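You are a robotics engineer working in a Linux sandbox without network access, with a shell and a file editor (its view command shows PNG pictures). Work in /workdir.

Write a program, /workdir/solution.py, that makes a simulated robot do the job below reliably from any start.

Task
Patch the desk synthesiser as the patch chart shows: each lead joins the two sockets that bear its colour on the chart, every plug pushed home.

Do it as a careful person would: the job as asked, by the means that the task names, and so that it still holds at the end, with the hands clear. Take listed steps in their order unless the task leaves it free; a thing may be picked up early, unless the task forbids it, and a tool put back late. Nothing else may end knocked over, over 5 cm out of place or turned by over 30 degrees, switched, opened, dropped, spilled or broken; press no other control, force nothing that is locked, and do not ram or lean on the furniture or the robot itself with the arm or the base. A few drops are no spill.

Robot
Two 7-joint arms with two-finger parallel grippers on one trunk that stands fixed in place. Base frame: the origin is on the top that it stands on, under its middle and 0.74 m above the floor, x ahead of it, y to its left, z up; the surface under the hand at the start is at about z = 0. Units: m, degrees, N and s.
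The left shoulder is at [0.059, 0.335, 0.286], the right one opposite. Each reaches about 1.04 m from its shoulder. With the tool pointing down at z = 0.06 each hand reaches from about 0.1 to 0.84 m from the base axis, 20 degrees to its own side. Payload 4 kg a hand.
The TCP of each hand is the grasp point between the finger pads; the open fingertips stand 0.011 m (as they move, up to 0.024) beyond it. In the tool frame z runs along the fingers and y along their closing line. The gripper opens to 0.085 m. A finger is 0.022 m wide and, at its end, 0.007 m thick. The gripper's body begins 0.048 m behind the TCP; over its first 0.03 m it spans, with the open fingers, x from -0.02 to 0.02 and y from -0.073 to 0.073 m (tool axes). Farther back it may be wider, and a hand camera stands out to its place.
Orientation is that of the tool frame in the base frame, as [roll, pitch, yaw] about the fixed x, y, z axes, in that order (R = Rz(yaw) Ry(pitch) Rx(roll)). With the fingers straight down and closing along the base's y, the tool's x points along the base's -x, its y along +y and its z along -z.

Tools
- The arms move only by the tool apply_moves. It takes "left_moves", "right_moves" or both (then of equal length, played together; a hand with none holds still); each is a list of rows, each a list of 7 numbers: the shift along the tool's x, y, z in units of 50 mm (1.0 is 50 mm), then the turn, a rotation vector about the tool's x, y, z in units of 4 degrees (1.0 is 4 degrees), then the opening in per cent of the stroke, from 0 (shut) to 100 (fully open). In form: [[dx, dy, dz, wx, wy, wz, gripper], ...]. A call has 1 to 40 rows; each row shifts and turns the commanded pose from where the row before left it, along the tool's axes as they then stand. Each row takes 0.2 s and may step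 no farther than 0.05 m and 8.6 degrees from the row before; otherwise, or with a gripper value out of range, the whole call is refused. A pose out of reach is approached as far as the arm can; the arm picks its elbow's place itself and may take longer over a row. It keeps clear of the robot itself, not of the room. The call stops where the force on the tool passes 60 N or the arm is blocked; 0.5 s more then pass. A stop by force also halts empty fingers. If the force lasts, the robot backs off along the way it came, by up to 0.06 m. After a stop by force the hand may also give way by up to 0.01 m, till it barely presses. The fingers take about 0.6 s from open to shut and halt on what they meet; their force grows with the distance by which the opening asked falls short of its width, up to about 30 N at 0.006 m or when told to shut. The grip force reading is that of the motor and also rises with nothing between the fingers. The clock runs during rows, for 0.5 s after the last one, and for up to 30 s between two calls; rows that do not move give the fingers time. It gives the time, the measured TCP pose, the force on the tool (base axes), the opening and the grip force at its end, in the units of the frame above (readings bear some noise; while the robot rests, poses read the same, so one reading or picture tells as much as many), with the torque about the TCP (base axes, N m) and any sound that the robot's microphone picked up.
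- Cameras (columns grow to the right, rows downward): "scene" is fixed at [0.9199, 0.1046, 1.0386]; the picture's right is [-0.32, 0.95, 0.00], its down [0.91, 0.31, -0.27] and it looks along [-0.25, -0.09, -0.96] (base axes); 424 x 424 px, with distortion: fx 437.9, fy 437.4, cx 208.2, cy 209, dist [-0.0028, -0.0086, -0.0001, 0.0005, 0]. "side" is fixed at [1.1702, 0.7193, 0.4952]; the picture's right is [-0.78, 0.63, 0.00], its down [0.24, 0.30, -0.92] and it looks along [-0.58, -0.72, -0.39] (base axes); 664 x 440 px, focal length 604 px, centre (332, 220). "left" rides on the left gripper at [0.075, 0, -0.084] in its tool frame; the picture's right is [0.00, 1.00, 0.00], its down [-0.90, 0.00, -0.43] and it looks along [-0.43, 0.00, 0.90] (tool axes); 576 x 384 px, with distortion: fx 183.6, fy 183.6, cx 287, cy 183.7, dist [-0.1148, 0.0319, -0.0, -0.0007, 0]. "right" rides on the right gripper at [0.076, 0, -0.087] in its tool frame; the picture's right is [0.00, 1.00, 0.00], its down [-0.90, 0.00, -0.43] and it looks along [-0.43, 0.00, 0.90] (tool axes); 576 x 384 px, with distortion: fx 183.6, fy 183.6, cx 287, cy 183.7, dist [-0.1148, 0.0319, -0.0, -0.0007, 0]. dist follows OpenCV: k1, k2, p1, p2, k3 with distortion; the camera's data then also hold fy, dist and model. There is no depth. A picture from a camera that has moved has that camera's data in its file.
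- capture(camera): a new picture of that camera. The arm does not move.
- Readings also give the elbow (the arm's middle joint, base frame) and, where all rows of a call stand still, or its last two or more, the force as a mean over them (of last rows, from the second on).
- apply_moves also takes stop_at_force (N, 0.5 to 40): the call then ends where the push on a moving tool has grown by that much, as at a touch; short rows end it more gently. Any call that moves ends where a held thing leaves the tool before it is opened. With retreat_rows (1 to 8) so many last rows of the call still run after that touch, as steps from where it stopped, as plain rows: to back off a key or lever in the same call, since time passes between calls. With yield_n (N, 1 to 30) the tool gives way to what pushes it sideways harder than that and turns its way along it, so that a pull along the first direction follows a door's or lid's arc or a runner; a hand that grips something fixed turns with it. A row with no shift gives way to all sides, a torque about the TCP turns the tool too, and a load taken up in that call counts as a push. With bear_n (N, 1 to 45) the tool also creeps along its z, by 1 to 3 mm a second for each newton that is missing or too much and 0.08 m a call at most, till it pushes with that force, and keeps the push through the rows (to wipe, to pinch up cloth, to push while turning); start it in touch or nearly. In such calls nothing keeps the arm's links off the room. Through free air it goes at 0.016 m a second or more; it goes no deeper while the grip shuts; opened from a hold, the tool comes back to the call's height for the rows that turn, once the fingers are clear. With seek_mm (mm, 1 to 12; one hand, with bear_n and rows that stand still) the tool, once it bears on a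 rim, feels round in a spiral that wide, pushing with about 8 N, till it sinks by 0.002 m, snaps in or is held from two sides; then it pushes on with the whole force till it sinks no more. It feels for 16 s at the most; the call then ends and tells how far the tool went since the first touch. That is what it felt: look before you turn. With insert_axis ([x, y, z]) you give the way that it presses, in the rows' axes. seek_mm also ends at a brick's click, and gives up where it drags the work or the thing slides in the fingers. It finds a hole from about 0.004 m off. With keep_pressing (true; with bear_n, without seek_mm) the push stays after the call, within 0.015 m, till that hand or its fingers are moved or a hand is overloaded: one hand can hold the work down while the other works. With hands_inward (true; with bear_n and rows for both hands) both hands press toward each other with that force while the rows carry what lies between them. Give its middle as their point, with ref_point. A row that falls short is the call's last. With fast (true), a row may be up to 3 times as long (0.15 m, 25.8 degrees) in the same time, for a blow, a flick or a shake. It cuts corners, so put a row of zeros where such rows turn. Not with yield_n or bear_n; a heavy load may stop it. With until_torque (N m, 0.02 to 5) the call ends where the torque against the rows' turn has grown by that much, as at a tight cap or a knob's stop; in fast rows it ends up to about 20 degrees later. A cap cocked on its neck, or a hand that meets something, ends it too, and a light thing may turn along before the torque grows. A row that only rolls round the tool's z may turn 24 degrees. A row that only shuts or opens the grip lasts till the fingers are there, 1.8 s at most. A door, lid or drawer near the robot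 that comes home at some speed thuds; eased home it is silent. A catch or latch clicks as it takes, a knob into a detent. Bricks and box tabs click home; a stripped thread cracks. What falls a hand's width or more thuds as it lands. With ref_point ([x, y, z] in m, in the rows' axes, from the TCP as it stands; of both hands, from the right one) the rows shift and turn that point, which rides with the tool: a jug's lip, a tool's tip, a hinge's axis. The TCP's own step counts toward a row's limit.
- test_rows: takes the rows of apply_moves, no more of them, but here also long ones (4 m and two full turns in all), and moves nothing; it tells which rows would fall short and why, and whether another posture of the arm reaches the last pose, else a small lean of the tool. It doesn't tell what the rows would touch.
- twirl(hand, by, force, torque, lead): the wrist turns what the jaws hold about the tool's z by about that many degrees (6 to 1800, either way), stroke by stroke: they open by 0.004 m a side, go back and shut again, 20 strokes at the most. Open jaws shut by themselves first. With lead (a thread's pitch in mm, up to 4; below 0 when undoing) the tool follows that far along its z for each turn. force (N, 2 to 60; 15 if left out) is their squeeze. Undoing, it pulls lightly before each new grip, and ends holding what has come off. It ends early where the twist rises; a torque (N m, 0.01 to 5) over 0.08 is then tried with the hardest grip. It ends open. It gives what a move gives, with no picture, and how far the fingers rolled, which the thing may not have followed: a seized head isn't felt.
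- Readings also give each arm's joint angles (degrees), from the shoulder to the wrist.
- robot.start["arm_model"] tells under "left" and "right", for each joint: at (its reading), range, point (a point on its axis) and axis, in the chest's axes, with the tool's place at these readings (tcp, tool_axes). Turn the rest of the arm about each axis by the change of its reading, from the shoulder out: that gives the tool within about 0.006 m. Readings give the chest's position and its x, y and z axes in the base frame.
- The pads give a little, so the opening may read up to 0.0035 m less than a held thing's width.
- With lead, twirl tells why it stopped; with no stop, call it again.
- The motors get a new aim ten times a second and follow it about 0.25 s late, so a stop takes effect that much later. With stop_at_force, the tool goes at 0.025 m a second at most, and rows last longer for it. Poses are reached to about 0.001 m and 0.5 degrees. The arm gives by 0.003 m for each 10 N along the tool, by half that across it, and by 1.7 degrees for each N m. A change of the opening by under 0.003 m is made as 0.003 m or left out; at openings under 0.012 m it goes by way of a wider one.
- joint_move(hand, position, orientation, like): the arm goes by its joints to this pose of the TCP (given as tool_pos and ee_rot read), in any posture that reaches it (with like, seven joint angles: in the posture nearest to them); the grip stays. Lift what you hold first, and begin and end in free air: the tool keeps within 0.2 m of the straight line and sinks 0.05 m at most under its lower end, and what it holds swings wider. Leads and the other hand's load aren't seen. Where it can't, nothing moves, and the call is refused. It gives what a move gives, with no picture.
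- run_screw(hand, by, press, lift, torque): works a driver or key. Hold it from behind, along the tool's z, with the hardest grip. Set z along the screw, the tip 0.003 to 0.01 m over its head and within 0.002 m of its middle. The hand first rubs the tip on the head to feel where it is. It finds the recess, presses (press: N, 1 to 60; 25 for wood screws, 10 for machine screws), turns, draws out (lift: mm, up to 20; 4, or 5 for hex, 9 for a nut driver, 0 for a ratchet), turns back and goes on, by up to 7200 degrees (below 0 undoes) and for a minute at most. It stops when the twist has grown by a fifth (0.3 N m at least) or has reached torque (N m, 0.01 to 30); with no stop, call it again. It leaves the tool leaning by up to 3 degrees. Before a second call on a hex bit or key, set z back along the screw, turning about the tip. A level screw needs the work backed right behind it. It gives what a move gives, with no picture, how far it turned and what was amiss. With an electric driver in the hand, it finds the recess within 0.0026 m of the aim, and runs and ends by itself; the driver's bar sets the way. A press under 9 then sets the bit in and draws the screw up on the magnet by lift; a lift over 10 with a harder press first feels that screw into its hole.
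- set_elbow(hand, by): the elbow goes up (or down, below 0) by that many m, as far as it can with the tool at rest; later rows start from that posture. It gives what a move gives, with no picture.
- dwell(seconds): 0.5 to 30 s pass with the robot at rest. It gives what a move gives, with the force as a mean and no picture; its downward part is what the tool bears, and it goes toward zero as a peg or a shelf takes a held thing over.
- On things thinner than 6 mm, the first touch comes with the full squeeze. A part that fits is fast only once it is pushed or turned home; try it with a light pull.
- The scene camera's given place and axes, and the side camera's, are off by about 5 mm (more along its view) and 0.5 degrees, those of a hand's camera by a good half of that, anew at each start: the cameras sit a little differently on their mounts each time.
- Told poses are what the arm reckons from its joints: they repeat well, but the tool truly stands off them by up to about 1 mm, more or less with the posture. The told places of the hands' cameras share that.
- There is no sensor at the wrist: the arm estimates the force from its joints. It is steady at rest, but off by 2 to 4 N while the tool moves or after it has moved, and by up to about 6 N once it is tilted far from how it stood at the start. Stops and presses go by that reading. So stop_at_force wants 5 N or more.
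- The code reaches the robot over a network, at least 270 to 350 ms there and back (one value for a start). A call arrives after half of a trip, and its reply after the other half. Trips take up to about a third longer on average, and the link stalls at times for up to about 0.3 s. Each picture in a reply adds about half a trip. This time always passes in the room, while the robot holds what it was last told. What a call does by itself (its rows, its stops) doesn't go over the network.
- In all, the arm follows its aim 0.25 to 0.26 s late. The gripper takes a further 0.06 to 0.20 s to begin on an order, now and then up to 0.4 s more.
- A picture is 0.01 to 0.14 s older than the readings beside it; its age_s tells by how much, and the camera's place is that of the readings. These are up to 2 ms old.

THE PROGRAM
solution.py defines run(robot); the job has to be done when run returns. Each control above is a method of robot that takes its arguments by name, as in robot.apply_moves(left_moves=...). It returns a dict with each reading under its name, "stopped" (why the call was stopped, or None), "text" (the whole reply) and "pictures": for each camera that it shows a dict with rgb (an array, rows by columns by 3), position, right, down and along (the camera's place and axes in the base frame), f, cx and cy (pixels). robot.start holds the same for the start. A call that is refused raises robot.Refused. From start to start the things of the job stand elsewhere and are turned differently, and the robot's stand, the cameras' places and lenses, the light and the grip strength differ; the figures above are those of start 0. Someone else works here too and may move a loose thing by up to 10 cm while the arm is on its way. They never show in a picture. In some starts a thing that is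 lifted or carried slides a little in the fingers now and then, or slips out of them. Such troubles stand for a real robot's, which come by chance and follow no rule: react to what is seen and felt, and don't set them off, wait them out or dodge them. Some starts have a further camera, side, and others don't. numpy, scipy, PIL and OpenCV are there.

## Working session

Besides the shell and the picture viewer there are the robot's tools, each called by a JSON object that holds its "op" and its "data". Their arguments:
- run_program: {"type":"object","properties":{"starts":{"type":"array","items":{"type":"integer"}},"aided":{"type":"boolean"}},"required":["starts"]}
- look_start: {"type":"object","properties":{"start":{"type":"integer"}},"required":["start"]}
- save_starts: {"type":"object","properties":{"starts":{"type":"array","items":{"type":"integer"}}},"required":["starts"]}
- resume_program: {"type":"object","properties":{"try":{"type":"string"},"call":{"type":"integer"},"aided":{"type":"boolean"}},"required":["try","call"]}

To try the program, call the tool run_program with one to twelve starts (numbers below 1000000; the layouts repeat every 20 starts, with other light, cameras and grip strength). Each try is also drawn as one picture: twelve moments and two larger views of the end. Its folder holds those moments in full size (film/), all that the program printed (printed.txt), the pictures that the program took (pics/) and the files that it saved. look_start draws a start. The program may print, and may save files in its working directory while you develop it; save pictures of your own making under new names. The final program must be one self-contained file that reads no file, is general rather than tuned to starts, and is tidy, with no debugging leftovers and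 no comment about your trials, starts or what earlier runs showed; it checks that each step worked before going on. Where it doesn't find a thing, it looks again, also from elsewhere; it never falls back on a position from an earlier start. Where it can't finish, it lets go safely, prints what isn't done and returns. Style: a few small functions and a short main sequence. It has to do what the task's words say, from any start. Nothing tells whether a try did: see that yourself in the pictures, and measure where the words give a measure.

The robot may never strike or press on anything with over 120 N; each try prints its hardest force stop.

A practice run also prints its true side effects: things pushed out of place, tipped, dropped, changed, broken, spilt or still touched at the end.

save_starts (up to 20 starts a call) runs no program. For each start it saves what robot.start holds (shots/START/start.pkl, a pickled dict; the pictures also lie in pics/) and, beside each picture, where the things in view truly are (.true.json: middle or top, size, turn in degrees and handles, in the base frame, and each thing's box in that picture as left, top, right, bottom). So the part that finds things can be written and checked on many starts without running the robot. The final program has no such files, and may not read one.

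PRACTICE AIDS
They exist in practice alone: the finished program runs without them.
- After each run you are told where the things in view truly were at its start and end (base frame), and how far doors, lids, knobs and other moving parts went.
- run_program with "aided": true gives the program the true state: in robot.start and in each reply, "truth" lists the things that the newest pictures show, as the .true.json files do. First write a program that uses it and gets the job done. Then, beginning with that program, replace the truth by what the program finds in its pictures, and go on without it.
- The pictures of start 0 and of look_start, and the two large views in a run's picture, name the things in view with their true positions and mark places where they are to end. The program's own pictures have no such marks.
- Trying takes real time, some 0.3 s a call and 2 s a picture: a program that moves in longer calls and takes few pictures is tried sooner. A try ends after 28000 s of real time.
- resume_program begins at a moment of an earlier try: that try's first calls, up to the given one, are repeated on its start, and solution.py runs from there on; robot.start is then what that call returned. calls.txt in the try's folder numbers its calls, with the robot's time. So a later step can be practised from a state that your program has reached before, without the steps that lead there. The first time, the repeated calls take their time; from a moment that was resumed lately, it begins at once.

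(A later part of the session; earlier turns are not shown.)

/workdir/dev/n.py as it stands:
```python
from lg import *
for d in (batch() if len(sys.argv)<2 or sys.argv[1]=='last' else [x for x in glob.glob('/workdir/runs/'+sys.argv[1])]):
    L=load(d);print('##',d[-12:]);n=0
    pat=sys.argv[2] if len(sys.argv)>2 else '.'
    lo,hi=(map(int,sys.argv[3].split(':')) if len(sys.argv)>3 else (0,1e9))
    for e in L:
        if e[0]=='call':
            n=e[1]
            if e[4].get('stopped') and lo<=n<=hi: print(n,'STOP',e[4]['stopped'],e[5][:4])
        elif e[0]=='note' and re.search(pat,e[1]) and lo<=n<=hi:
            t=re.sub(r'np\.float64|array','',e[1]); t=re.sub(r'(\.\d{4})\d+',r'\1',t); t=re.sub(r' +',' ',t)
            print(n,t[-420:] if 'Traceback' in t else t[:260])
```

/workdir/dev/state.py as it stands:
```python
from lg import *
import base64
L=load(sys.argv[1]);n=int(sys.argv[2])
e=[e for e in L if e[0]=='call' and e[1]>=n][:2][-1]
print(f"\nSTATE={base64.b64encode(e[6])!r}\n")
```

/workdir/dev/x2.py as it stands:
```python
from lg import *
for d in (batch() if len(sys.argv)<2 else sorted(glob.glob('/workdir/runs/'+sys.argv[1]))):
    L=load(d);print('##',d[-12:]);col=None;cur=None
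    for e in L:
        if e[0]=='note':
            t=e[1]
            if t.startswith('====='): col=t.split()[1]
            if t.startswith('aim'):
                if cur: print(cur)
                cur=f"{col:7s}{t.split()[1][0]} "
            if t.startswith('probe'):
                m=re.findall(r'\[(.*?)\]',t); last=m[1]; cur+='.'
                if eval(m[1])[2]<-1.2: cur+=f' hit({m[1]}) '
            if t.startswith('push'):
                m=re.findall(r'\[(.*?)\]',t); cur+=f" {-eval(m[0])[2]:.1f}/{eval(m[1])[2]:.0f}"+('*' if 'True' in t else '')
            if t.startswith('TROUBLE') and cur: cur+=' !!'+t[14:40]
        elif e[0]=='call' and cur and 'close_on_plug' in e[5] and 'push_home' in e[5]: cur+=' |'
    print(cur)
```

{"op": "run_program", "data": {"starts": [20,21,23,25,26,27,29,35,36,37,38,39]}}

```text
start 20: the program did not end by itself; ended at 526 s after 247 calls; force stops 0; side effects: none; picture: runs/024_start20/film.png
truly, at the start (base frame, m): red patch lead middle [0.371, -0.239, 0.002]; red plug middle [0.427, -0.167, 0.005], turned 165.0 degrees; red plug middle [0.386, -0.149, 0.005], turned 158.0 degrees; yellow patch lead middle [0.6, 0.36, 0.002]; yellow plug middle [0.668, 0.299, 0.005], turned -137.0 degrees; yellow plug middle [0.632, 0.274, 0.005], turned -142.0 degrees; blue patch lead middle [0.531, -0.249, 0.002]; blue plug middle [0.543, -0.158, 0.005], turned 1.0 degrees; blue plug middle [0.499, -0.163, 0.005], turned -170.0 degrees; green patch lead middle [0.473, 0.385, 0.002]; green plug middle [0.462, 0.295, 0.005], turned 162.0 degrees; green plug middle [0.42, 0.311, 0.005], turned -126.0 degrees; orange patch lead middle [0.681, -0.241, 0.002]; orange plug middle [0.694, -0.151, 0.005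], turned -171.0 degrees; orange plug middle [0.651, -0.156, 0.005], turned -173.0 degrees; purple patch lead middle [0.537, 0.352, 0.002]
truly, at the end (base frame, m): red patch lead middle [0.652, -0.032, 0.078]; red plug middle [0.63, 0.002, 0.063], turned -165.0 degrees; red plug middle [0.629, -0.053, 0.063], turned -150.0 degrees; yellow patch lead middle [0.6, 0.36, 0.002]; yellow plug middle [0.668, 0.299, 0.005], turned -137.0 degrees; yellow plug middle [0.632, 0.274, 0.005], turned -142.0 degrees; blue patch lead middle [0.531, -0.249, 0.002]; blue plug middle [0.543, -0.158, 0.005], turned 1.0 degrees; blue plug middle [0.499, -0.163, 0.005], turned -170.0 degrees; green patch lead middle [0.473, 0.385, 0.002]; green plug middle [0.462, 0.295, 0.005], turned 162.0 degrees; green plug middle [0.42, 0.311, 0.005], turned -126.0 degrees; orange patch lead middle [0.681, -0.241, 0.002]; orange plug middle [0.694, -0.151, 0.005], turned -171.0 degrees; orange plug middle [0.651, -0.156, 0.005], turned -173.0 degrees; purple patch lead middle [0.618, 0.132, 0.148]
patch: the plug slipped in the right hand

start 21: the simulator could not run this start; take another

start 23: the simulator could not run this start; take another

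start 25: the program did not end by itself; ended at 232 s after 130 calls; force stops 0; side effects: none; picture: runs/024_start25/film.png
truly, at the start (base frame, m): red patch lead middle [0.465, -0.176, 0.002]; red plug middle [0.48, -0.086, 0.005], turned -167.0 degrees; red plug middle [0.436, -0.089, 0.005], turned -174.0 degrees; yellow patch lead middle [0.62, 0.422, 0.002]; yellow plug middle [0.644, 0.334, 0.005], turned -171.0 degrees; yellow plug middle [0.6, 0.333, 0.005], turned -175.0 degrees; blue patch lead middle [0.587, -0.216, 0.002]; blue plug middle [0.58, -0.125, 0.005], turned 13.0 degrees; blue plug middle [0.538, -0.139, 0.005], turned -158.0 degrees; green patch lead middle [0.368, 0.365, 0.002]; green plug middle [0.373, 0.274, 0.005], turned 172.0 degrees; green plug middle [0.33, 0.282, 0.005], turned -94.0 degrees; orange patch lead middle [0.669, -0.215, 0.002]; orange plug middle [0.676, -0.124, 0.005], turned -167.0 degrees; orange plug middle [0.633, -0.131, 0.005], turned -169.0 degrees; purple patch lead middle [0.552, 0.418, 0.002]
truly, at the end (base frame, m): red patch lead middle [0.465, -0.176, 0.002]; red plug middle [0.48, -0.086, 0.005], turned -167.0 degrees; red plug middle [0.436, -0.089, 0.005], turned -174.0 degrees; yellow patch lead middle [0.62, 0.422, 0.002]; yellow plug middle [0.644, 0.334, 0.005], turned -171.0 degrees; yellow plug middle [0.6, 0.333, 0.005], turned -175.0 degrees; blue patch lead middle [0.587, -0.216, 0.002]; blue plug middle [0.58, -0.125, 0.005], turned 13.0 degrees; blue plug middle [0.538, -0.139, 0.005], turned -158.0 degrees; green patch lead middle [0.368, 0.365, 0.002]; green plug middle [0.373, 0.274, 0.005], turned 172.0 degrees; green plug middle [0.33, 0.282, 0.005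], turned -94.0 degrees; orange patch lead middle [0.669, -0.215, 0.002]; orange plug middle [0.676, -0.124, 0.005], turned -167.0 degrees; orange plug middle [0.633, -0.131, 0.005], turned -169.0 degrees; purple patch lead middle [0.598, 0.183, 0.147]

start 26: the simulator could not run this start; take another

start 27: the program did not end by itself; ended at 263 s after 128 calls; force stops 0; side effects: none; picture: runs/024_start27/film.png
truly, at the start (base frame, m): red patch lead middle [0.302, -0.282, 0.002]; red plug middle [0.356, -0.208, 0.005], turned 166.0 degrees; red plug middle [0.315, -0.192, 0.005], turned 159.0 degrees; yellow patch lead middle [0.578, 0.345, 0.002]; yellow plug middle [0.611, 0.26, 0.005], turned -164.0 degrees; yellow plug middle [0.568, 0.254, 0.005], turned -168.0 degrees; blue patch lead middle [0.463, -0.286, 0.002]; blue plug middle [0.481, -0.197, 0.005], turned -3.0 degrees; blue plug middle [0.437, -0.199, 0.005], turned -174.0 degrees; green patch lead middle [0.399, 0.324, 0.002]; green plug middle [0.421, 0.235, 0.005], turned -178.0 degrees; green plug middle [0.377, 0.235, 0.005], turned -98.0 degrees; orange patch lead middle [0.528, -0.325, 0.002]; orange plug middle [0.577, -0.248, 0.005], turned 165.0 degrees; orange plug middle [0.535, -0.235, 0.005], turned 163.0 degrees; purple patch lead middle [0.466, 0.322, 0.002]
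truly, at the end (base frame, m): red patch lead middle [0.302, -0.282, 0.002]; red plug middle [0.356, -0.208, 0.005], turned 166.0 degrees; red plug middle [0.315, -0.192, 0.005], turned 159.0 degrees; yellow patch lead middle [0.578, 0.345, 0.002]; yellow plug middle [0.611, 0.26, 0.005], turned -164.0 degrees; yellow plug middle [0.568, 0.254, 0.005], turned -168.0 degrees; blue patch lead middle [0.463, -0.286, 0.002]; blue plug middle [0.481, -0.197, 0.005], turned -3.0 degrees; blue plug middle [0.437, -0.199, 0.005], turned -174.0 degrees; green patch lead middle [0.399, 0.324, 0.002]; green plug middle [0.421, 0.235, 0.005], turned -178.0 degrees; green plug middle [0.377, 0.235, 0.005], turned -98.0 degrees; orange patch lead middle [0.528, -0.325, 0.002]; orange plug middle [0.577, -0.248, 0.005], turned 165.0 degrees; orange plug middle [0.535, -0.235, 0.005], turned 163.0 degrees; purple patch lead middle [0.53, 0.077, 0.147]

start 29: the simulator could not run this start; take another

start 35: the simulator could not run this start; take another

start 36: the simulator could not run this start; take another

start 37: the program did not end by itself; ended at 434 s after 212 calls; force stops 0; side effects: none; picture: runs/024_start37/film.png
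truly, at the start (base frame, m): red patch lead middle [0.499, -0.232, 0.002]; red plug middle [0.485, -0.14, 0.005], turned -155.0 degrees; red plug middle [0.446, -0.16, 0.005], turned -156.0 degrees; yellow patch lead middle [0.682, 0.353, 0.002]; yellow plug middle [0.681, 0.262, 0.005], turned 174.0 degrees; yellow plug middle [0.638, 0.273, 0.005], turned 169.0 degrees; blue patch lead middle [0.582, -0.256, 0.005]; blue plug middle [0.595, -0.174, 0.006], turned -166.0 degrees; blue plug middle [0.568, -0.169, 0.005], turned -169.0 degrees; green patch lead middle [0.325, 0.346, 0.002]; green plug middle [0.395, 0.287, 0.005], turned -142.0 degrees; green plug middle [0.359, 0.261, 0.005], turned -48.0 degrees; orange patch lead middle [0.629, -0.264, 0.002]; orange plug middle [0.677, -0.186, 0.005], turned -21.0 degrees; orange plug middle [0.635, -0.173, 0.005], turned 164.0 degrees; purple patch lead middle [0.508, 0.358, 0.002]
truly, at the end (base frame, m): red patch lead middle [0.601, -0.015, 0.147]; red plug middle [0.587, -0.051, 0.063], turned 17.0 degrees; red plug middle [0.592, 0.004, 0.063], turned 145.0 degrees; yellow patch lead middle [0.682, 0.353, 0.002]; yellow plug middle [0.681, 0.262, 0.005], turned 174.0 degrees; yellow plug middle [0.638, 0.273, 0.005], turned 169.0 degrees; blue patch lead middle [0.582, -0.256, 0.005]; blue plug middle [0.595, -0.174, 0.006], turned -166.0 degrees; blue plug middle [0.568, -0.169, 0.005], turned -169.0 degrees; green patch lead middle [0.325, 0.346, 0.002]; green plug middle [0.395, 0.287, 0.005], turned -142.0 degrees; green plug middle [0.359, 0.261, 0.005], turned -48.0 degrees; orange patch lead middle [0.629, -0.264, 0.002]; orange plug middle [0.677, -0.186, 0.005], turned -21.0 degrees; orange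 plug middle [0.635, -0.173, 0.005], turned 164.0 degrees; purple patch lead middle [0.578, 0.131, 0.148]

start 38: the simulator could not run this start; take another

start 39: the program ran to its end; ended at 1971 s after 803 calls; force stops 0; side effects: none; picture: runs/024_start39/film.png
truly, at the start (base frame, m): red patch lead middle [0.387, -0.286, 0.002]; red plug middle [0.433, -0.208, 0.005], turned 172.0 degrees; red plug middle [0.391, -0.195, 0.005], turned 165.0 degrees; yellow patch lead middle [0.632, 0.232, 0.002]; yellow plug middle [0.651, 0.143, 0.005], turned -174.0 degrees; yellow plug middle [0.607, 0.144, 0.005], turned -178.0 degrees; blue patch lead middle [0.533, -0.286, 0.002]; blue plug middle [0.525, -0.195, 0.005], turned 14.0 degrees; blue plug middle [0.483, -0.21, 0.005], turned -157.0 degrees; green patch lead middle [0.434, 0.336, 0.002]; green plug middle [0.43, 0.245, 0.005], turned 166.0 degrees; green plug middle [0.388, 0.258, 0.005], turned -100.0 degrees; orange patch lead middle [0.654, -0.22, 0.002]; orange plug middle [0.641, -0.13, 0.005], turned -154.0 degrees; orange plug middle [0.6, -0.147, 0.005], turned -156.0 degrees; purple patch lead middle [0.587, 0.332, 0.002]
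truly, at the end (base frame, m): red patch lead middle [0.519, -0.06, 0.147]; red plug middle [0.525, -0.099, 0.063], turned 62.0 degrees; red plug middle [0.525, -0.044, 0.063], turned 136.0 degrees; yellow patch lead middle [0.448, -0.056, 0.138]; yellow plug middle [0.443, 0.011, 0.063], turned 178.0 degrees; yellow plug middle [0.484, -0.099, 0.063], turned 57.0 degrees; blue patch lead middle [0.502, 0.015, 0.116]; blue plug middle [0.443, 0.066, 0.063], turned -152.0 degrees; blue plug middle [0.484, -0.044, 0.063], turned 9.0 degrees; green patch lead middle [0.507, 0.077, 0.099]; green plug middle [0.484, 0.011, 0.063], turned -96.0 degrees; green plug middle [0.443, 0.121, 0.063], turned 114.0 degrees; orange patch lead middle [0.547, 0.049, 0.109]; orange plug middle [0.484, 0.066, 0.063], turned -143.0 degrees; orange plug middle [0.525, 0.011, 0.063], turned 12.0 degrees; purple patch lead middle [0.423, -0.19, 0.009]
patch: a hand did not get where it was sent
patch: a hand did not get where it was sent
patch: the plug slipped in the right hand
patch: a hand did not get where it was sent
patch: a hand did not get where it was sent
patch: the plug slipped in the right hand
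patch: the plug slipped in the left hand
patch: the plug slipped in the right hand
patch: the plug sits badly in the left hand
patch: a move was stopped: stopped in row 13 (left hand): the arm was blocked (forearm on something outside); the commanded pose is now the measured one
patch: a move was stopped: stopped in row 12 (left hand): the arm was blocked (hand on something outside); the commanded pose is now the measured one
patch: a move was stopped: stopped in row 12 (left hand): the arm was blocked (hand on something outside); the commanded pose is now the measured one
patch: a move was stopped: stopped in row 12 (left hand): the arm was blocked (hand on something outside); the commanded pose is now the measured one
patch: a move was stopped: stopped in row 12 (left hand): the arm was blocked (hand on something outside); the commanded pose is now the measured one
patch: a move was stopped: stopped in row 13 (left hand): the arm was blocked (hand on something outside); the commanded pose is now the measured one
Not done: purple.
```

```bash
cd /workdir; free -m; ls -la runs/024_start*; tail -3 runs/024_start25/printed.txt runs/024_start25/calls.txt; dmesg 2>/dev/null | tail -5; df -h /workdir | tail -1; du -sh runs; ps aux --sort=-rss | head -5
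```

```text
               total        used        free      shared  buff/cache   available
Mem:            3984         282        3797          13          57        3702
Swap:              0           0           0
runs/024_start20:
total 1376
drwxr-xr-x  4 agent agent    4096 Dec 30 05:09 .
drwxr-xr-x 64 agent agent    4096 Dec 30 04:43 ..
-rw-r--r--  1 agent agent    5455 Jan  1  1970 calls.txt
drwxr-xr-x  2 agent agent    4096 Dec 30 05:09 film
-rw-r--r--  1 agent agent 1307025 Jan  1  1970 film.png
drwxr-xr-x  2 agent agent    4096 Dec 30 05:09 pics
-rw-r--r--  1 agent agent      42 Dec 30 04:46 printed.txt
-rw-r--r--  1 agent agent   67710 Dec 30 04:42 solution.py

runs/024_start21:
total 104
drwxr-xr-x  4 agent agent  4096 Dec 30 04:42 .
drwxr-xr-x 64 agent agent  4096 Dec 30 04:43 ..
drwxr-xr-x  2 agent agent 20480 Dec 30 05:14 .link
drwxr-xr-x  2 agent agent  4096 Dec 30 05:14 pics
-rw-r--r--  1 agent agent    41 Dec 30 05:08 printed.txt
-rw-r--r--  1 agent agent 67710 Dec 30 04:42 solution.py

runs/024_start23:
total 104
drwxr-xr-x  4 agent agent  4096 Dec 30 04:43 .
drwxr-xr-x 64 agent agent  4096 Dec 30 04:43 ..
drwxr-xr-x  2 agent agent 20480 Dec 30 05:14 .link
drwxr-xr-x  2 agent agent  4096 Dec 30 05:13 pics
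-rw-r--r--  1 agent agent   129 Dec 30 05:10 printed.txt
-rw-r--r--  1 agent agent 67710 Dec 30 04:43 solution.py

runs/024_start25:
total 1288
drwxr-xr-x  4 agent agent    4096 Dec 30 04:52 .
drwxr-xr-x 64 agent agent    4096 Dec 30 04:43 ..
-rw-r--r--  1 agent agent    2761 Jan  1  1970 calls.txt
drwxr-xr-x  2 agent agent    4096 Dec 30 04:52 film
-rw-r--r--  1 agent agent 1228458 Jan  1  1970 film.png
drwxr-xr-x  2 agent agent    4096 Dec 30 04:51 pics
-rw-r--r--  1 agent agent       0 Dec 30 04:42 printed.txt
-rw-r--r--  1 agent agent   67710 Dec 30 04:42 solution.py

runs/024_start26:
total 108
drwxr-xr-x  4 agent agent  4096 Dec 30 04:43 .
drwxr-xr-x 64 agent agent  4096 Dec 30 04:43 ..
drwxr-xr-x  2 agent agent 20480 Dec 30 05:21 .link
drwxr-xr-x  2 agent agent  4096 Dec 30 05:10 pics
-rw-r--r--  1 agent agent  1527 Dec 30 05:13 printed.txt
-rw-r--r--  1 agent agent 67710 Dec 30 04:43 solution.py

runs/024_start27:
total 1356
drwxr-xr-x  4 agent agent    4096 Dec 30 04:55 .
drwxr-xr-x 64 agent agent    4096 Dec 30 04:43 ..
-rw-r--r--  1 agent agent    2710 Jan  1  1970 calls.txt
drwxr-xr-x  2 agent agent    4096 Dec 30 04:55 film
-rw-r--r--  1 agent agent 1297073 Jan  1  1970 film.png
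drwxr-xr-x  2 agent agent    4096 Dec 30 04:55 pics
-rw-r--r--  1 agent agent       0 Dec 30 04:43 printed.txt
-rw-r--r--  1 agent agent   67710 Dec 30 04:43 solution.py

runs/024_start29:
total 92
drwxr-xr-x  4 agent agent  4096 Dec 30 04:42 .
drwxr-xr-x 64 agent agent  4096 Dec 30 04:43 ..
drwxr-xr-x  2 agent agent 12288 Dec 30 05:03 .link
drwxr-xr-x  2 agent agent  4096 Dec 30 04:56 pics
-rw-r--r--  1 agent agent     0 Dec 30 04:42 printed.txt
-rw-r--r--  1 agent agent 67710 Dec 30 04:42 solution.py

runs/024_start35:
total 96
drwxr-xr-x  4 agent agent  4096 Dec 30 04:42 .
drwxr-xr-x 64 agent agent  4096 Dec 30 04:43 ..
drwxr-xr-x  2 agent agent 12288 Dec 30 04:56 .link
drwxr-xr-x  2 agent agent  4096 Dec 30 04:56 pics
-rw-r--r--  1 agent agent   264 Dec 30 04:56 printed.txt
-rw-r--r--  1 agent agent 67710 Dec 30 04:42 solution.py

runs/024_start36:
total 104
drwxr-xr-x  4 agent agent  4096 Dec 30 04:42 .
drwxr-xr-x 64 agent agent  4096 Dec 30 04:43 ..
drwxr-xr-x  2 agent agent 20480 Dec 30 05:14 .link
drwxr-xr-x  2 agent agent  4096 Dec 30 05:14 pics
-rw-r--r--  1 agent agent   244 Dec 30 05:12 printed.txt
-rw-r--r--  1 agent agent 67710 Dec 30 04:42 solution.py

runs/024_start37:
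total 1356
drwxr-xr-x  4 agent agent    4096 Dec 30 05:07 .
drwxr-xr-x 64 agent agent    4096 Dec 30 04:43 ..
-rw-r--r--  1 agent agent    4649 Jan  1  1970 calls.txt
drwxr-xr-x  2 agent agent    4096 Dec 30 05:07 film
-rw-r--r--  1 agent agent 1293767 Jan  1  1970 film.png
drwxr-xr-x  2 agent agent    4096 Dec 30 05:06 pics
-rw-r--r--  1 agent agent       0 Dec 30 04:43 printed.txt
-rw-r--r--  1 agent agent   67710 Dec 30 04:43 solution.py

runs/024_start38:
total 104
drwxr-xr-x  4 agent agent  4096 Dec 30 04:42 .
drwxr-xr-x 64 agent agent  4096 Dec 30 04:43 ..
drwxr-xr-x  2 agent agent 20480 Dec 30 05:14 .link
drwxr-xr-x  2 agent agent  4096 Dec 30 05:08 pics
-rw-r--r--  1 agent agent  3821 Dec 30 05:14 printed.txt
-rw-r--r--  1 agent agent 67710 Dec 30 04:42 solution.py

runs/024_start39:
total 1453084
drwxr-xr-x  4 agent agent       4096 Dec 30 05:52 .
drwxr-xr-x 64 agent agent       4096 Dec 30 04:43 ..
-rw-r--r--  1 agent agent      18615 Jan  1  1970 calls.txt
drwxr-xr-x  2 agent agent       4096 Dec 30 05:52 film
-rw-r--r--  1 agent agent    1225199 Jan  1  1970 film.png
-rw-r--r--  1 agent agent 1486605358 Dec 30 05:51 log.pkl
drwxr-xr-x  2 agent agent      12288 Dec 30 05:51 pics
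-rw-r--r--  1 agent agent       1308 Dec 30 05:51 printed.txt
-rw-r--r--  1 agent agent      67710 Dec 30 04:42 solution.py
/dev/vda        252G  4.3G   77G   6% /
2.8G	runs
USER       PID %CPU %MEM    VSZ   RSS TTY      STAT START   TIME COMMAND
root         1  0.3  0.3  65696 13516 ?        S<Ll Dec29   1:53 /process_api --firecracker-init --addr 0.0.0.0:2024 --max-ws-buffer-size 32768 --block-local-connections --log-vsock-port 5002 --control-vsock-port 5001 --listen-vsock-port 2024 --tcp-readiness-only --auth-required
agent    30026  0.0  0.1   7112  4236 ?        R    06:53   0:00 ps aux --sort=-rss
agent    30014  0.0  0.0   6036  3264 ?        S    06:53   0:00 bash /dev/fd/3tail: option used in invalid context -- 3
```

```bash
cd /workdir; python3 dev/n.py '024_start39' '=====|TROUBLE|spot|best|real|follow|review' | cut -c1-190; python3 dev/x2.py '024_start39'
```

```text
## /024_start39
38 ===== purple 76.1
42 best purple 0.023 2
52 spot left 1.0868 (0, 1)
75 TROUBLE patch a hand did not get where it was sent 150.4
88 TROUBLE patch a hand did not get where it was sent 175.6
92 STOP stopped in row 4 (right hand): the held thing left the tool; the commanded pose is now the measured one ['play', 'move', 'side_by_side', 'patch']
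92 TROUBLE patch the plug slipped in the right hand 182.3
93 spot left 1.09 (0, 1)
119 TROUBLE patch a hand did not get where it was sent 242.1
132 TROUBLE patch a hand did not get where it was sent 271.9
136 STOP stopped in row 8 (right hand): the held thing left the tool; the commanded pose is now the measured one ['play', 'move', 'side_by_side', 'patch']
136 TROUBLE patch the plug slipped in the right hand 279.7
137 spot left 1.0916 (0, 1)
149 ===== red 327.0
156 best red 0.9939 2
166 spot right 1.0081 (0, 1)
238 ===== orange 525.0
245 best orange 0.0 2
255 spot right 1.0073 (0, 1)
323 ===== green 775.3
329 best green 0.1065 2
338 STOP stopped in row 7 (left hand): the held thing left the tool; the commanded pose is now the measured one ['play', 'move', 'pinch', 'pick_up']
338 TROUBLE patch the plug slipped in the left hand 808.6
346 best green 0.1196 2
356 spot left 1.0862 (0, 1)
426 ===== blue 985.6
432 best blue 0.0235 2
440 STOP stopped in row 4 (right hand): the held thing left the tool; the commanded pose is now the measured one ['play', 'move', 'pinch', 'pick_up']
440 TROUBLE patch the plug slipped in the right hand 1017.2
451 best blue 0.0345 2
461 spot right 1.0062 (0, 1)
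484 TROUBLE patch the plug sits badly in the left hand 1108.6
484 spot right 1.0051 (0, 1)
559 ===== yellow 1269.8
565 best yellow 0.0 2
575 spot left 1.0872 (0, 1)
623 follow 1 3 [0.0002, -0.0021, -0.0, -0.0036]
650 follow 0 5 [-0.0003, 0.0022, 0.0, 0.0055]
650 review left [(-1.7), (-1.5), (-2.2), (-2.2), (-1.7), (-2.2), (-1.7), (-3.0), 99.0, (-1.5)]
655 review right [(-1.7), (-1.5), 99.0, (-2.5), (-1.2), (-2.5), (-3.2), (-1.2), (-14.2), 99.0]
660 review left [(-1.2), (-2.0), (-5.5), (-2.5), (-2.7), (-1.2), (-3.0), (-11.5), (-2.0), (-3.0)]
665 review right [(-3.2), (-1.7), (-3.0), (-2.2), (-1.7), (-1.7), (-2.2), (-3.5), (-3.2), (-12.2)]
665 ===== purple 1533.5
671 best purple 1.2 2
681 spot left 0.4 (0, 4)
694 spot right 1.0031 (0, 1)
707 STOP stopped in row 13 (left hand): the arm was blocked (forearm on something outside); the commanded pose is now the measured one ['play', 'move', 'hand_over', 'take_both']
707 TROUBLE patch a move was stopped: stopped in row 13 (left hand): the arm was blocked (forearm on something outside); the commanded pose is now the measured one 1635.7
708 spot right 1.0031 (0, 1)
719 STOP stopped in row 12 (left hand): the arm was blocked (hand on something outside); the commanded pose is now the measured one ['play', 'move', 'hand_over', 'take_both']
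719 TROUBLE patch a move was stopped: stopped in row 12 (left hand): the arm was blocked (hand on something outside); the commanded pose is now the measured one 1684.7
720 spot right 1.0031 (0, 1)
731 STOP stopped in row 12 (left hand): the arm was blocked (hand on something outside); the commanded pose is now the measured one ['play', 'move', 'hand_over', 'take_both']
731 TROUBLE patch a move was stopped: stopped in row 12 (left hand): the arm was blocked (hand on something outside); the commanded pose is now the measured one 1724.8
732 spot right 1.0031 (0, 1)
743 STOP stopped in row 12 (left hand): the arm was blocked (hand on something outside); the commanded pose is now the measured one ['play', 'move', 'hand_over', 'take_both']
743 TROUBLE patch a move was stopped: stopped in row 12 (left hand): the arm was blocked (hand on something outside); the commanded pose is now the measured one 1763.3
744 spot right 1.0031 (0, 1)
755 STOP stopped in row 12 (left hand): the arm was blocked (hand on something outside); the commanded pose is now the measured one ['play', 'move', 'hand_over', 'take_both']
755 TROUBLE patch a move was stopped: stopped in row 12 (left hand): the arm was blocked (hand on something outside); the commanded pose is now the measured one 1800.8
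756 spot right 1.0031 (0, 1)
767 STOP stopped in row 13 (left hand): the arm was blocked (hand on something outside); the commanded pose is now the measured one ['play', 'move', 'hand_over', 'take_both']
767 TROUBLE patch a move was stopped: stopped in row 13 (left hand): the arm was blocked (hand on something outside); the commanded pose is now the measured one 1838.2
768 spot right 1.0031 (0, 1)
785 review left [(-2.2), (-1.2), (-2.0), (-1.7), (-1.2), (-2.7), (-1.7), (-2.7), 99.0, (-2.0)]
790 review right [(-1.7), (-2.0), 99.0, (-0.5), (-2.2), (-2.0), (-2.0), (-2.5), (-13.2), 99.0]
795 review left [(-1.0), (-2.5), (-4.5), (-2.2), (-2.2), (-1.2), (-1.5), (-10.5), (-3.5), (-3.0)]
800 review right [(-1.5), (-1.7), (-2.7), (-3.0), (-2.2), (-2.0), (-1.5), (-2.2), (-3.7), (-12.5)]
803 real 4173 cpu 165
## /024_start39
red    l . hit(0.9, 0.5, -2.1)  1.1/8 4.1/7 4.4/10 -0.0/5 0.1/9 1.1/13 1.6/16 1.9/20 6.5/18* 6.9/27*
red    r . hit(0.5, -0.1, -3.6)  2.2/3 3.9/6 1.5/10 -0.0/4 0.1/10 2.7/12 4.5/12* 5.3/23*
orange l . hit(0.5, 0.3, -4.1)  2.6/5 1.6/9 -0.0/6 0.4/10 3.0/11 5.3/13* 5.4/24*
orange r . hit(0.5, 0.1, -3.0)  3.2/4 4.1/6 -0.0/5 0.5/8 1.2/12 5.1/11* 6.4/20* !!the plug slipped in the le
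green  l . hit(-0.3, 0.0, -3.4)  2.8/3 4.3/6 -0.0/6 1.1/9 3.5/9 5.7/12* 6.5/22*
green  r . hit(0.5, 0.1, -2.9)  2.9/4 3.4/7 4.4/11 -0.0/5 0.1/10 0.7/14 1.3/17 5.6/15* 7.1/23* !!the plug slipped in the ri !!the plug sits badly in the
blue   l . hit(-0.2, -0.2, -2.4)  3.5/7 4.6/12 -0.0/6 0.6/13 1.2/18 5.6/15* 7.2/24*
blue   r . hit(0.3, -0.1, -2.2)  2.4/5 3.7/8 4.5/11 -0.0/6 0.2/11 0.8/16 1.5/20 2.9/22 4.7/25 8.6/24* 11.5/30*
yellow l . hit(0.5, 0.5, -2.6)  1.8/6 3.7/9 4.8/13 0.1/6 0.1/11 0.6/15 1.6/20 5.3/18* 7.1/24*
yellow r . hit(0.8, 0.2, -3.2)  1.2/6 4.4/7 -0.0/6 0.9/10 1.8/15 5.1/14* 6.6/22* !!a move was stopped: stoppe !!a move was stopped: stoppe !!a move was stopped: stoppe !!a move was stopped: stoppe !!a move was stopped: stoppe !!a move was stopped: stoppe
```

```bash
cd /workdir; ls; ls src dev; cat dev/hook.py; cat dev/build.sh; cat dev/m2.py; du -sh runs/* | tail -20; df -h . | tail -1
```

```text
dev
pics
runs
shots
solution.py
src
src_v1
src_v2
src_v3
start0
view
dev:
base.py
build.sh
c.py
geo.py
hook.py
ins.py
kin.py
lg.py
m1.py
m2.py
m3.py
m4.py
m5.py
m6.py
m7.py
meas.py
mont.py
n.py
p.py
show.py
st.py
stands.pkl
state.py
t1.py
t10.py
t2.py
t3.py
t4.py
t5.py
t6.py
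t7.py
t8.py
t9.py
u1.py
u2.py
u3.py
u4.py
u5.py
u6.py
u7.py
u8.py
u9.py
v0.py
v1.py
w1.py
w10.py
w2.py
w3.py
w4.py
w5.py
w6.py
w7.py
w8.py
w9.py
x1.py
x2.py
x3.py
x4.py
x5.py

src:
a_head.py
b_survey.py
c_sockets.py
d_plugs.py
e_rig.py
f_desk.py
g_pick.py
h_hand.py
i_insert.py
j_job.py


import pickle as _pk, sys as _sys, time as _time, traceback as _tb
_LOG=[]
def note(*a): _LOG.append(('note',' '.join(str(np.round(x,4).tolist() if isinstance(x,(np.ndarray,float)) else x) for x in a)))
_OBJ={}
def _keep(cls):
    init=cls.__init__
    def f(s,*a,**k): _OBJ[cls.__name__]=s; init(s,*a,**k)
    cls.__init__=f
_keep(Rig);_keep(Desk)
def _slimfirst(f): return {h:({k:v for k,v in vars(vw).items() if k!='rgb'},p) for h,(vw,p) in f.items()}
def _fat(d):
    v=View.__new__(View); vars(v).update(d); return v
def _snap(): return _pk.dumps({n:{k:(_slimfirst(v) if k=='first' else v) for k,v in vars(o).items() if k not in('robot','last')} for n,o in _OBJ.items()})
def resume(robot):
    import base64
    st=_pk.loads(base64.b64decode(STATE)); rig=Rig.__new__(Rig); desk=Desk.__new__(Desk)
    vars(rig).update(st['Rig']); vars(desk).update(st['Desk']); rig.robot=robot; rig.first={h:(_fat(d),p) for h,(d,p) in rig.first.items()}; _OBJ.update(Rig=rig,Desk=desk); rig.wait(0.5)
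    for h in SIDE: note('mount',h,rig.mount[h],desk.stands[h])
    return rig,desk
class _Spy:
    def __init__(s,r): s.r=r; s.start=r.start; s.Refused=r.Refused; s.n=0; _LOG.append(('start',s.slim(r.start)))
    def slim(s,o):
        o=dict(o); o['pictures']={c:dict(p,rgb=cv2.imencode('.png',p['rgb'])[1]) for c,p in o.get('pictures',{}).items()}; return o
    def __getattr__(s,k):
        def f(**kw):
            o=getattr(s.r,k)(**kw); s.n+=1; st=[]; fr=_sys._getframe(1)
            while fr and len(st)<7: st.append(fr.f_code.co_name); fr=fr.f_back
            _LOG.append(('call',s.n,k,kw,s.slim(o),st,_snap()))
            if 'truth' in o: s.truth=o['truth']
            return o
        return f
_run=run
def run(robot):
    t=_time.time(); c=_time.process_time()
    try: _run(_Spy(robot))
    except BaseException: note(_tb.format_exc()); print(_tb.format_exc()[-80:])
    finally: note('real',round(_time.time()-t),'cpu',round(_time.process_time()-c)); _pk.dump(_LOG,open('log.pkl','wb'))
#!/bin/bash
# usage: build.sh main.py [run call]
cd /workdir; cat src/[a-y]_*.py $1 dev/hook.py > solution.py; [ -n "$2" ] && python3 dev/state.py $2 $3 >> solution.py; python3 -c "import solution" ; wc -l solution.py
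def run(robot):
    rig = Rig(robot)
    desk = persist(rig, 3, survey)
    if desk is None:
        print("Not done: no lead is patched.")
        return
    for _ in range(2):
        for colour in unfinished(desk):
            note('=====', colour, rig.last['clock'])  # DEV
            persist(rig, 6, patch, desk, colour)
            if colour in unfinished(desk):
                persist(rig, 2, set_aside, desk, colour)
        persist(rig, 2, review, desk)
        if not unfinished(desk):
            break
    persist(rig, 3, withdraw, desk)
    rig.look(rig.cameras[-1])  # DEV
    print(f"Not done: {', '.join(unfinished(desk))}." if unfinished(desk) else "All leads are patched.")


3.8M	runs/019_start0
4.2M	runs/020_start0
102M	runs/021_start0
6.8M	runs/021_start15
78M	runs/021_start2
115M	runs/021_start7
22M	runs/022_start7
16M	runs/023_start7
24M	runs/024_start20
23M	runs/024_start21
24M	runs/024_start23
15M	runs/024_start25
20M	runs/024_start26
15M	runs/024_start27
15M	runs/024_start29
16M	runs/024_start35
25M	runs/024_start36
20M	runs/024_start37
17M	runs/024_start38
1.5G	runs/024_start39
/dev/vda        252G  4.3G   77G   6% /
```

```bash
cd /workdir; wc -l src/*.py; cat src/a_head.py src/e_rig.py
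```

```text
  129 src/a_head.py
   82 src/b_survey.py
   67 src/c_sockets.py
  141 src/d_plugs.py
  159 src/e_rig.py
  200 src/f_desk.py
  123 src/g_pick.py
  125 src/h_hand.py
  239 src/i_insert.py
  113 src/j_job.py
 1378 total
"""Patch the desk synthesiser as its patch chart shows.

Each lead is lifted by one plug so that the other dangles. The hands take the
dangling plugs in turn, tip down, and then push them home one after the other.
Lengths are in metres. A plug's pose is (centre, unit vector toward its tip).
"""
import copy
import itertools

import cv2
import numpy as np
from scipy.ndimage import gaussian_filter, maximum_filter
from scipy.optimize import least_squares, minimize
from scipy.spatial.distance import cdist
from scipy.spatial.transform import Rotation

UP = np.array([0.0, 0.0, 1.0])
SIDE = {"left": 1, "right": -1}
OTHER = {"left": "right", "right": "left"}
HUES = {"red": 0, "orange": 25, "yellow": 49, "green": 129, "blue": 222, "purple": 275}

# The synthesiser's own frame: x toward its front, origin under the middle socket.
PANEL, NUT = 0.052, 0.0025
PLACES = [(row, column) for row in range(3) for column in range(5)]
SOCKETS = np.array([[0.041 * (r - 1), 0.0546 * (c - 2), PANEL] for r, c in PLACES])
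KNOBS = np.array([[-0.078, 0.0546 * (c - 2), PANEL + 0.008] for c in range(5)])
CHART_SLANT = np.radians(60)


class Trouble(Exception):
    """A step did not work out."""


class Shortfall(Trouble):
    """A hand did not get where it was sent."""


# ---------------------------------------------------------------- geometry

def unit(v):
    return np.asarray(v, float) / np.linalg.norm(v)


def turn(rotation_vector):
    return Rotation.from_rotvec(rotation_vector).as_matrix()


def heading(angle):
    return np.array([np.cos(angle), np.sin(angle), 0.0])


def frame(z, x):
    """Axes, as columns, with z as given and x as near to the given one as can be."""
    z = unit(z)
    x = unit(x - z * np.dot(x, z))
    return np.stack([x, np.cross(z, x), z], axis=1)


def to_base(stand, points):
    """From the frame of a thing that stands at (x, y, z, yaw) to the base frame."""
    return np.asarray(points) @ turn(UP * stand[3]).T + stand[:3]


def from_base(stand, points):
    return (np.asarray(points) - stand[:3]) @ turn(UP * stand[3])


def lattice(xs, ys, zs):
    return np.stack(np.meshgrid(xs, ys, zs, indexing="ij"), axis=-1).reshape(-1, 3)


# ---------------------------------------------------------------- pictures

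class View:
    """A white-balanced picture with the place and lens of its camera."""

    def __init__(self, camera, picture):
        self.camera = camera
        self.place = np.array(picture["position"], float)
        self.axes = frame(picture["along"], np.array(picture["right"], float))
        self.focal = np.array([picture["f"], picture.get("fy") or picture["f"]])
        self.centre = np.array([picture["cx"], picture["cy"]])
        self.dist = np.zeros(5) if picture.get("dist") is None else picture["dist"]
        rgb = picture["rgb"].astype(np.float32)
        top, low = rgb.max(axis=2), rgb.min(axis=2)
        pale = (top - low < 0.3 * top) & (top < 250)
        white = np.median(rgb[pale & (low >= np.percentile(low[pale], 60))], axis=0)
        self.rgb = rgb / white
        self.grey = self.rgb.min(axis=2)

    def shifted(self, error):
        """The same picture from a camera shifted and turned along its own axes."""
        view = copy.copy(self)
        view.place = self.place + self.axes @ error[:3]
        view.axes = self.axes @ turn(error[3:6])
        return view

    def within(self, stand):
        """The same picture with its camera's place given in the frame of a thing."""
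        view = copy.copy(self)
        view.place, view.axes = from_base(stand, self.place), turn(-UP * stand[3]) @ self.axes
        return view

    def project(self, points):
        local = (points - self.place) @ self.axes
        depth = np.maximum(local[..., 2], 1e-3)
        x, y = local[..., 0] / depth, local[..., 1] / depth
        k1, k2, p1, p2, k3 = self.dist
        r2 = np.minimum(x * x + y * y, 5.0)
        gain = 1 + r2 * (k1 + r2 * (k2 + r2 * k3))
        bent = np.stack([x * gain + 2 * p1 * x * y + p2 * (r2 + 2 * x * x),
                         y * gain + 2 * p2 * x * y + p1 * (r2 + 2 * y * y)], axis=-1)
        return np.where((r2 < 5.0)[..., None], bent * self.focal + self.centre, -1e3)

    def sample(self, image, points, outside=np.nan):
        """The image's values where these points are seen."""
        pixels = self.project(points).astype(np.float32).reshape(-1, 2)
        count = len(pixels)
        pixels = np.resize(pixels, (count // 512 + 1, 512, 2))
        values = cv2.remap(image, pixels, None, cv2.INTER_LINEAR, borderValue=(outside,) * 4)
        return values.reshape(-1, *image.shape[2:])[:count].reshape(points.shape[:-1] + image.shape[2:])


def hue_gap(rgb, colour):
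    """Degrees of hue between each pixel and a lead's colour."""
    hue = cv2.cvtColor(rgb, cv2.COLOR_RGB2HSV)[..., 0]
    return np.abs((hue - HUES[colour] + 180) % 360 - 180)


# ---------------------------------------------------------------- arms

USUAL_JOINTS = [-40, 25, -30, 82, 12, 78, 105]


def leaning(azimuth, lean):
    """Tool axes with the camera toward the azimuth and the wrist leaning that way by lean."""
    return frame(-np.cos(lean) * UP - np.sin(lean) * heading(azimuth), heading(azimuth))


def tilt_and_roll(hand, axes):
    """Tool axes as a tilt from straight down and the camera's azimuth, counted the way the wrist can turn."""
    tilt = Rotation.align_vectors([axes[:, 2]], [-UP])[0].as_rotvec()
    x, y, _ = axes[:, 0] @ turn(tilt)
    return np.r_[tilt, SIDE[hand] * ((SIDE[hand] * np.arctan2(y, x) - 1.4) % (2 * np.pi) + 1.4)]


def between(hand, start, goal, parts):
    """Poses at these parts of the way from one pose to another."""
    first, last = tilt_and_roll(hand, start[1]), tilt_and_roll(hand, goal[1])
    angles = first + np.outer(parts, last - first)
    return [(start[0] + part * (goal[0] - start[0]), turn(angle[:3]) @ leaning(angle[3], 0))
            for part, angle in zip(parts, angles)]


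def hand_balls(half_gap):
    """The hand's outline as balls (x, y, z, radius) in the tool frame."""
    pair = [(x, half_gap + 0.004, z, 0.005) for x in (-0.006, 0.006) for z in (0.019, 0.006)]
    pair += [(0, half_gap + 0.009, -0.012, 0.012), (0, half_gap / 2 + 0.028, -0.036, 0.018),
             (0, 0.048, -0.062, 0.021), (0.055, 0.028, -0.157, 0.022)]
    middle = [(0.078, 0, -0.09, 0.025), (0.045, 0, -0.115, 0.025), (-0.04, 0, -0.09, 0.028)]
    middle += [(0, 0, z, 0.045) for z in np.arange(-0.095, -0.33, -0.04)]
    return np.array(pair + [(x, -y, z, r) for x, y, z, r in pair] + middle)


def arm_strain(hand, shoulder, pose):
    """How awkward a pose is for the arm (0 is easy, over 1 is not to be tried), and its links as balls."""
    upper, fore = 0.421, 0.314
    wrist = pose[0] - 0.31 * pose[1][:, 2]
    span = np.linalg.norm(wrist - shoulder)
    top, _, line = frame(wrist - shoulder, UP).T
    along = np.clip((upper ** 2 - fore ** 2 + span ** 2) / (2 * span), -upper, upper)
    choices = []
    for swivel in np.radians([15, 25, 35, 45, 60]):
        out = np.cos(swivel) * top + SIDE[hand] * np.sin(swivel) * np.cross(top, line)
        elbow = shoulder + along * line + np.sqrt(upper ** 2 - along ** 2) * out
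        forearm = frame(wrist - elbow, -out)
        bend, back = pose[1][:, 2] @ forearm, -forearm[:, 2] @ pose[1]
        twist = np.degrees(np.arctan2(SIDE[hand] * bend[1], bend[0]))
        roll = 180 - np.degrees(np.arctan2(SIDE[hand] * back[1], back[0])) % 360
        excess = np.array([(abs(twist) - 125) / 45, (roll - 130) / 40, (-roll - 20) / 60,
                           (np.degrees(np.arccos(bend[2])) - 95) / 20, (swivel - 0.3) / 0.9,
                           (span - 0.66) / 0.055, (0.36 - span) / 0.08,
                           (0.1 - (elbow - shoulder) @ unit(line * [1, 1, 0])) / 0.1])
        choices.append((np.sum(np.maximum(excess, 0) ** 2), elbow))
    strain, elbow = min(choices, key=lambda choice: choice[0])
    links = np.vstack([np.linspace(shoulder, elbow, 8), np.linspace(elbow, wrist, 7)])
    return strain, np.c_[links, np.full(len(links), 0.05)]


class Rig:
    """The robot's hands and cameras, moved by poses (position, axes) in the base frame."""

    def __init__(self, robot):
        self.robot, self.last = robot, robot.start
        self.cameras = [name for name in ("scene", "side") if name in robot.start["pictures"]]
        self.opening = {hand: 100 for hand in SIDE}
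        self.held = {hand: None for hand in SIDE}
        self.slipped, self.snapped = set(), False
        self.bent = {hand: np.zeros(3) for hand in SIDE}  # how far each hand is held back from its aim
        self.first = {hand: (View(hand, robot.start["pictures"][hand]), self.pose(hand)) for hand in SIDE}
        self.mount = {hand: np.zeros(6) for hand in SIDE}
        self.shoulder = {hand: np.add(robot.start["arm_model"][hand]["point"][1], robot.start["chest position"])
                         for hand in SIDE}

    def pose(self, hand):
        return (np.array(self.last[hand + "_tool_pos"]),
                Rotation.from_euler("xyz", self.last[hand + "_ee_rot"], degrees=True).as_matrix())

    def width(self, hand):
        return self.last[hand + "_gripper_width"]

    def force(self, hand):
        return np.array(self.last[hand + "_contact_force"])

    def look(self, camera):
        view = View(camera, self.robot.capture(camera=camera)["pictures"][camera])
        return view.shifted(self.mount[camera]) if camera in SIDE else view

    def tool_in(self, view):
        """The pose of the tool that carries a view's camera, in the frame of that view."""
        first, (position, axes) = self.first[view.camera]
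        first = first.shifted(self.mount[view.camera])
        change = view.axes @ first.axes.T
        return view.place + change @ (position - first.place), change @ axes

    def take_in(self, reply):
        """Keep a reply's readings, and notice fingers that have closed on the cable or on nothing."""
        self.last = reply
        self.snapped |= "snap" in reply["text"]
        lost = [hand for hand in SIDE
                if self.held[hand] and self.width(hand) < (0.001 if hand in self.slipped else 0.0075)]
        for hand in lost:
            self.slipped.add(hand)
            if self.width(hand) < 0.001:
                self.held[hand] = None
        if lost:
            raise Trouble(f"the plug slipped in the {' and '.join(lost)} hand")
        if reply["stopped"]:
            self.bent = {hand: np.zeros(3) for hand in SIDE}
            raise Trouble(f"a move was stopped: {reply['stopped']}")

    def play(self, rows):
        self.take_in(self.robot.apply_moves(**{hand + "_moves": rows[hand] for hand in rows}))

    def wait(self, seconds):
        self.take_in(self.robot.dwell(seconds=seconds))

    def grip(self, hand, opening):
        self.opening[hand], self.held[hand] = opening, None
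        self.slipped.discard(hand)
        self.play({hand: [[0, 0, 0, 0, 0, 0, opening]]})

    def nudge(self, hand, shifts):
        """Shift the commanded position row by row, whatever the hand bears on."""
        position, axes = self.pose(hand)
        self.play({hand: [[*step, 0, 0, 0, self.opening[hand]] for step in (np.array(shifts) @ axes / 0.05).tolist()]})
        self.bent[hand] += position + np.sum(shifts, axis=0) - self.pose(hand)[0]

    def relax(self, hand):
        self.nudge(hand, [-self.bent[hand] / 2] * 2)

    def unwind(self, hand, pose):
        """Go to a pose in free air by the joints, into the arm's usual posture."""
        angles = Rotation.from_matrix(pose[1]).as_euler("xyz", degrees=True)
        self.take_in(self.robot.joint_move(hand=hand, position=pose[0].tolist(), orientation=angles.tolist(),
                                           like=USUAL_JOINTS))

    def move(self, goals, speed=0.2):
        """Take hands straight to their goals, starting and ending gently."""
        count, starts = 2, {hand: (self.pose(hand)[0] + self.bent[hand], self.pose(hand)[1]) for hand in goals}
        for hand, (position, axes) in goals.items():
            change = tilt_and_roll(hand, axes) - tilt_and_roll(hand, starts[hand][1])
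            angle = np.degrees(np.linalg.norm(change[:3]) + abs(change[3]))
            count = max(count, np.linalg.norm(position - starts[hand][0]) / min(speed, 0.245) / 0.2, angle / 8.4)
            self.bent[hand] = np.zeros(3)
        parts = (1 - np.cos(np.linspace(0, np.pi, int(np.ceil(count * np.pi / 2)) + 1))) / 2
        rows = {}
        for hand, goal in goals.items():
            poses = between(hand, starts[hand], goal, parts)
            rows[hand] = [[*((b[0] - a[0]) @ a[1] / 0.05).tolist(),
                           *(Rotation.from_matrix(a[1].T @ b[1]).as_rotvec(degrees=True) / 4).tolist(),
                           self.opening[hand]] for a, b in zip(poses, poses[1:])]
        for first in range(0, len(parts) - 1, 40):
            self.play({hand: rows[hand][first:first + 40] for hand in rows})
        if any(np.linalg.norm(self.pose(hand)[0] - goals[hand][0]) > 0.012 for hand in goals):
            raise Shortfall("a hand did not get where it was sent")
```

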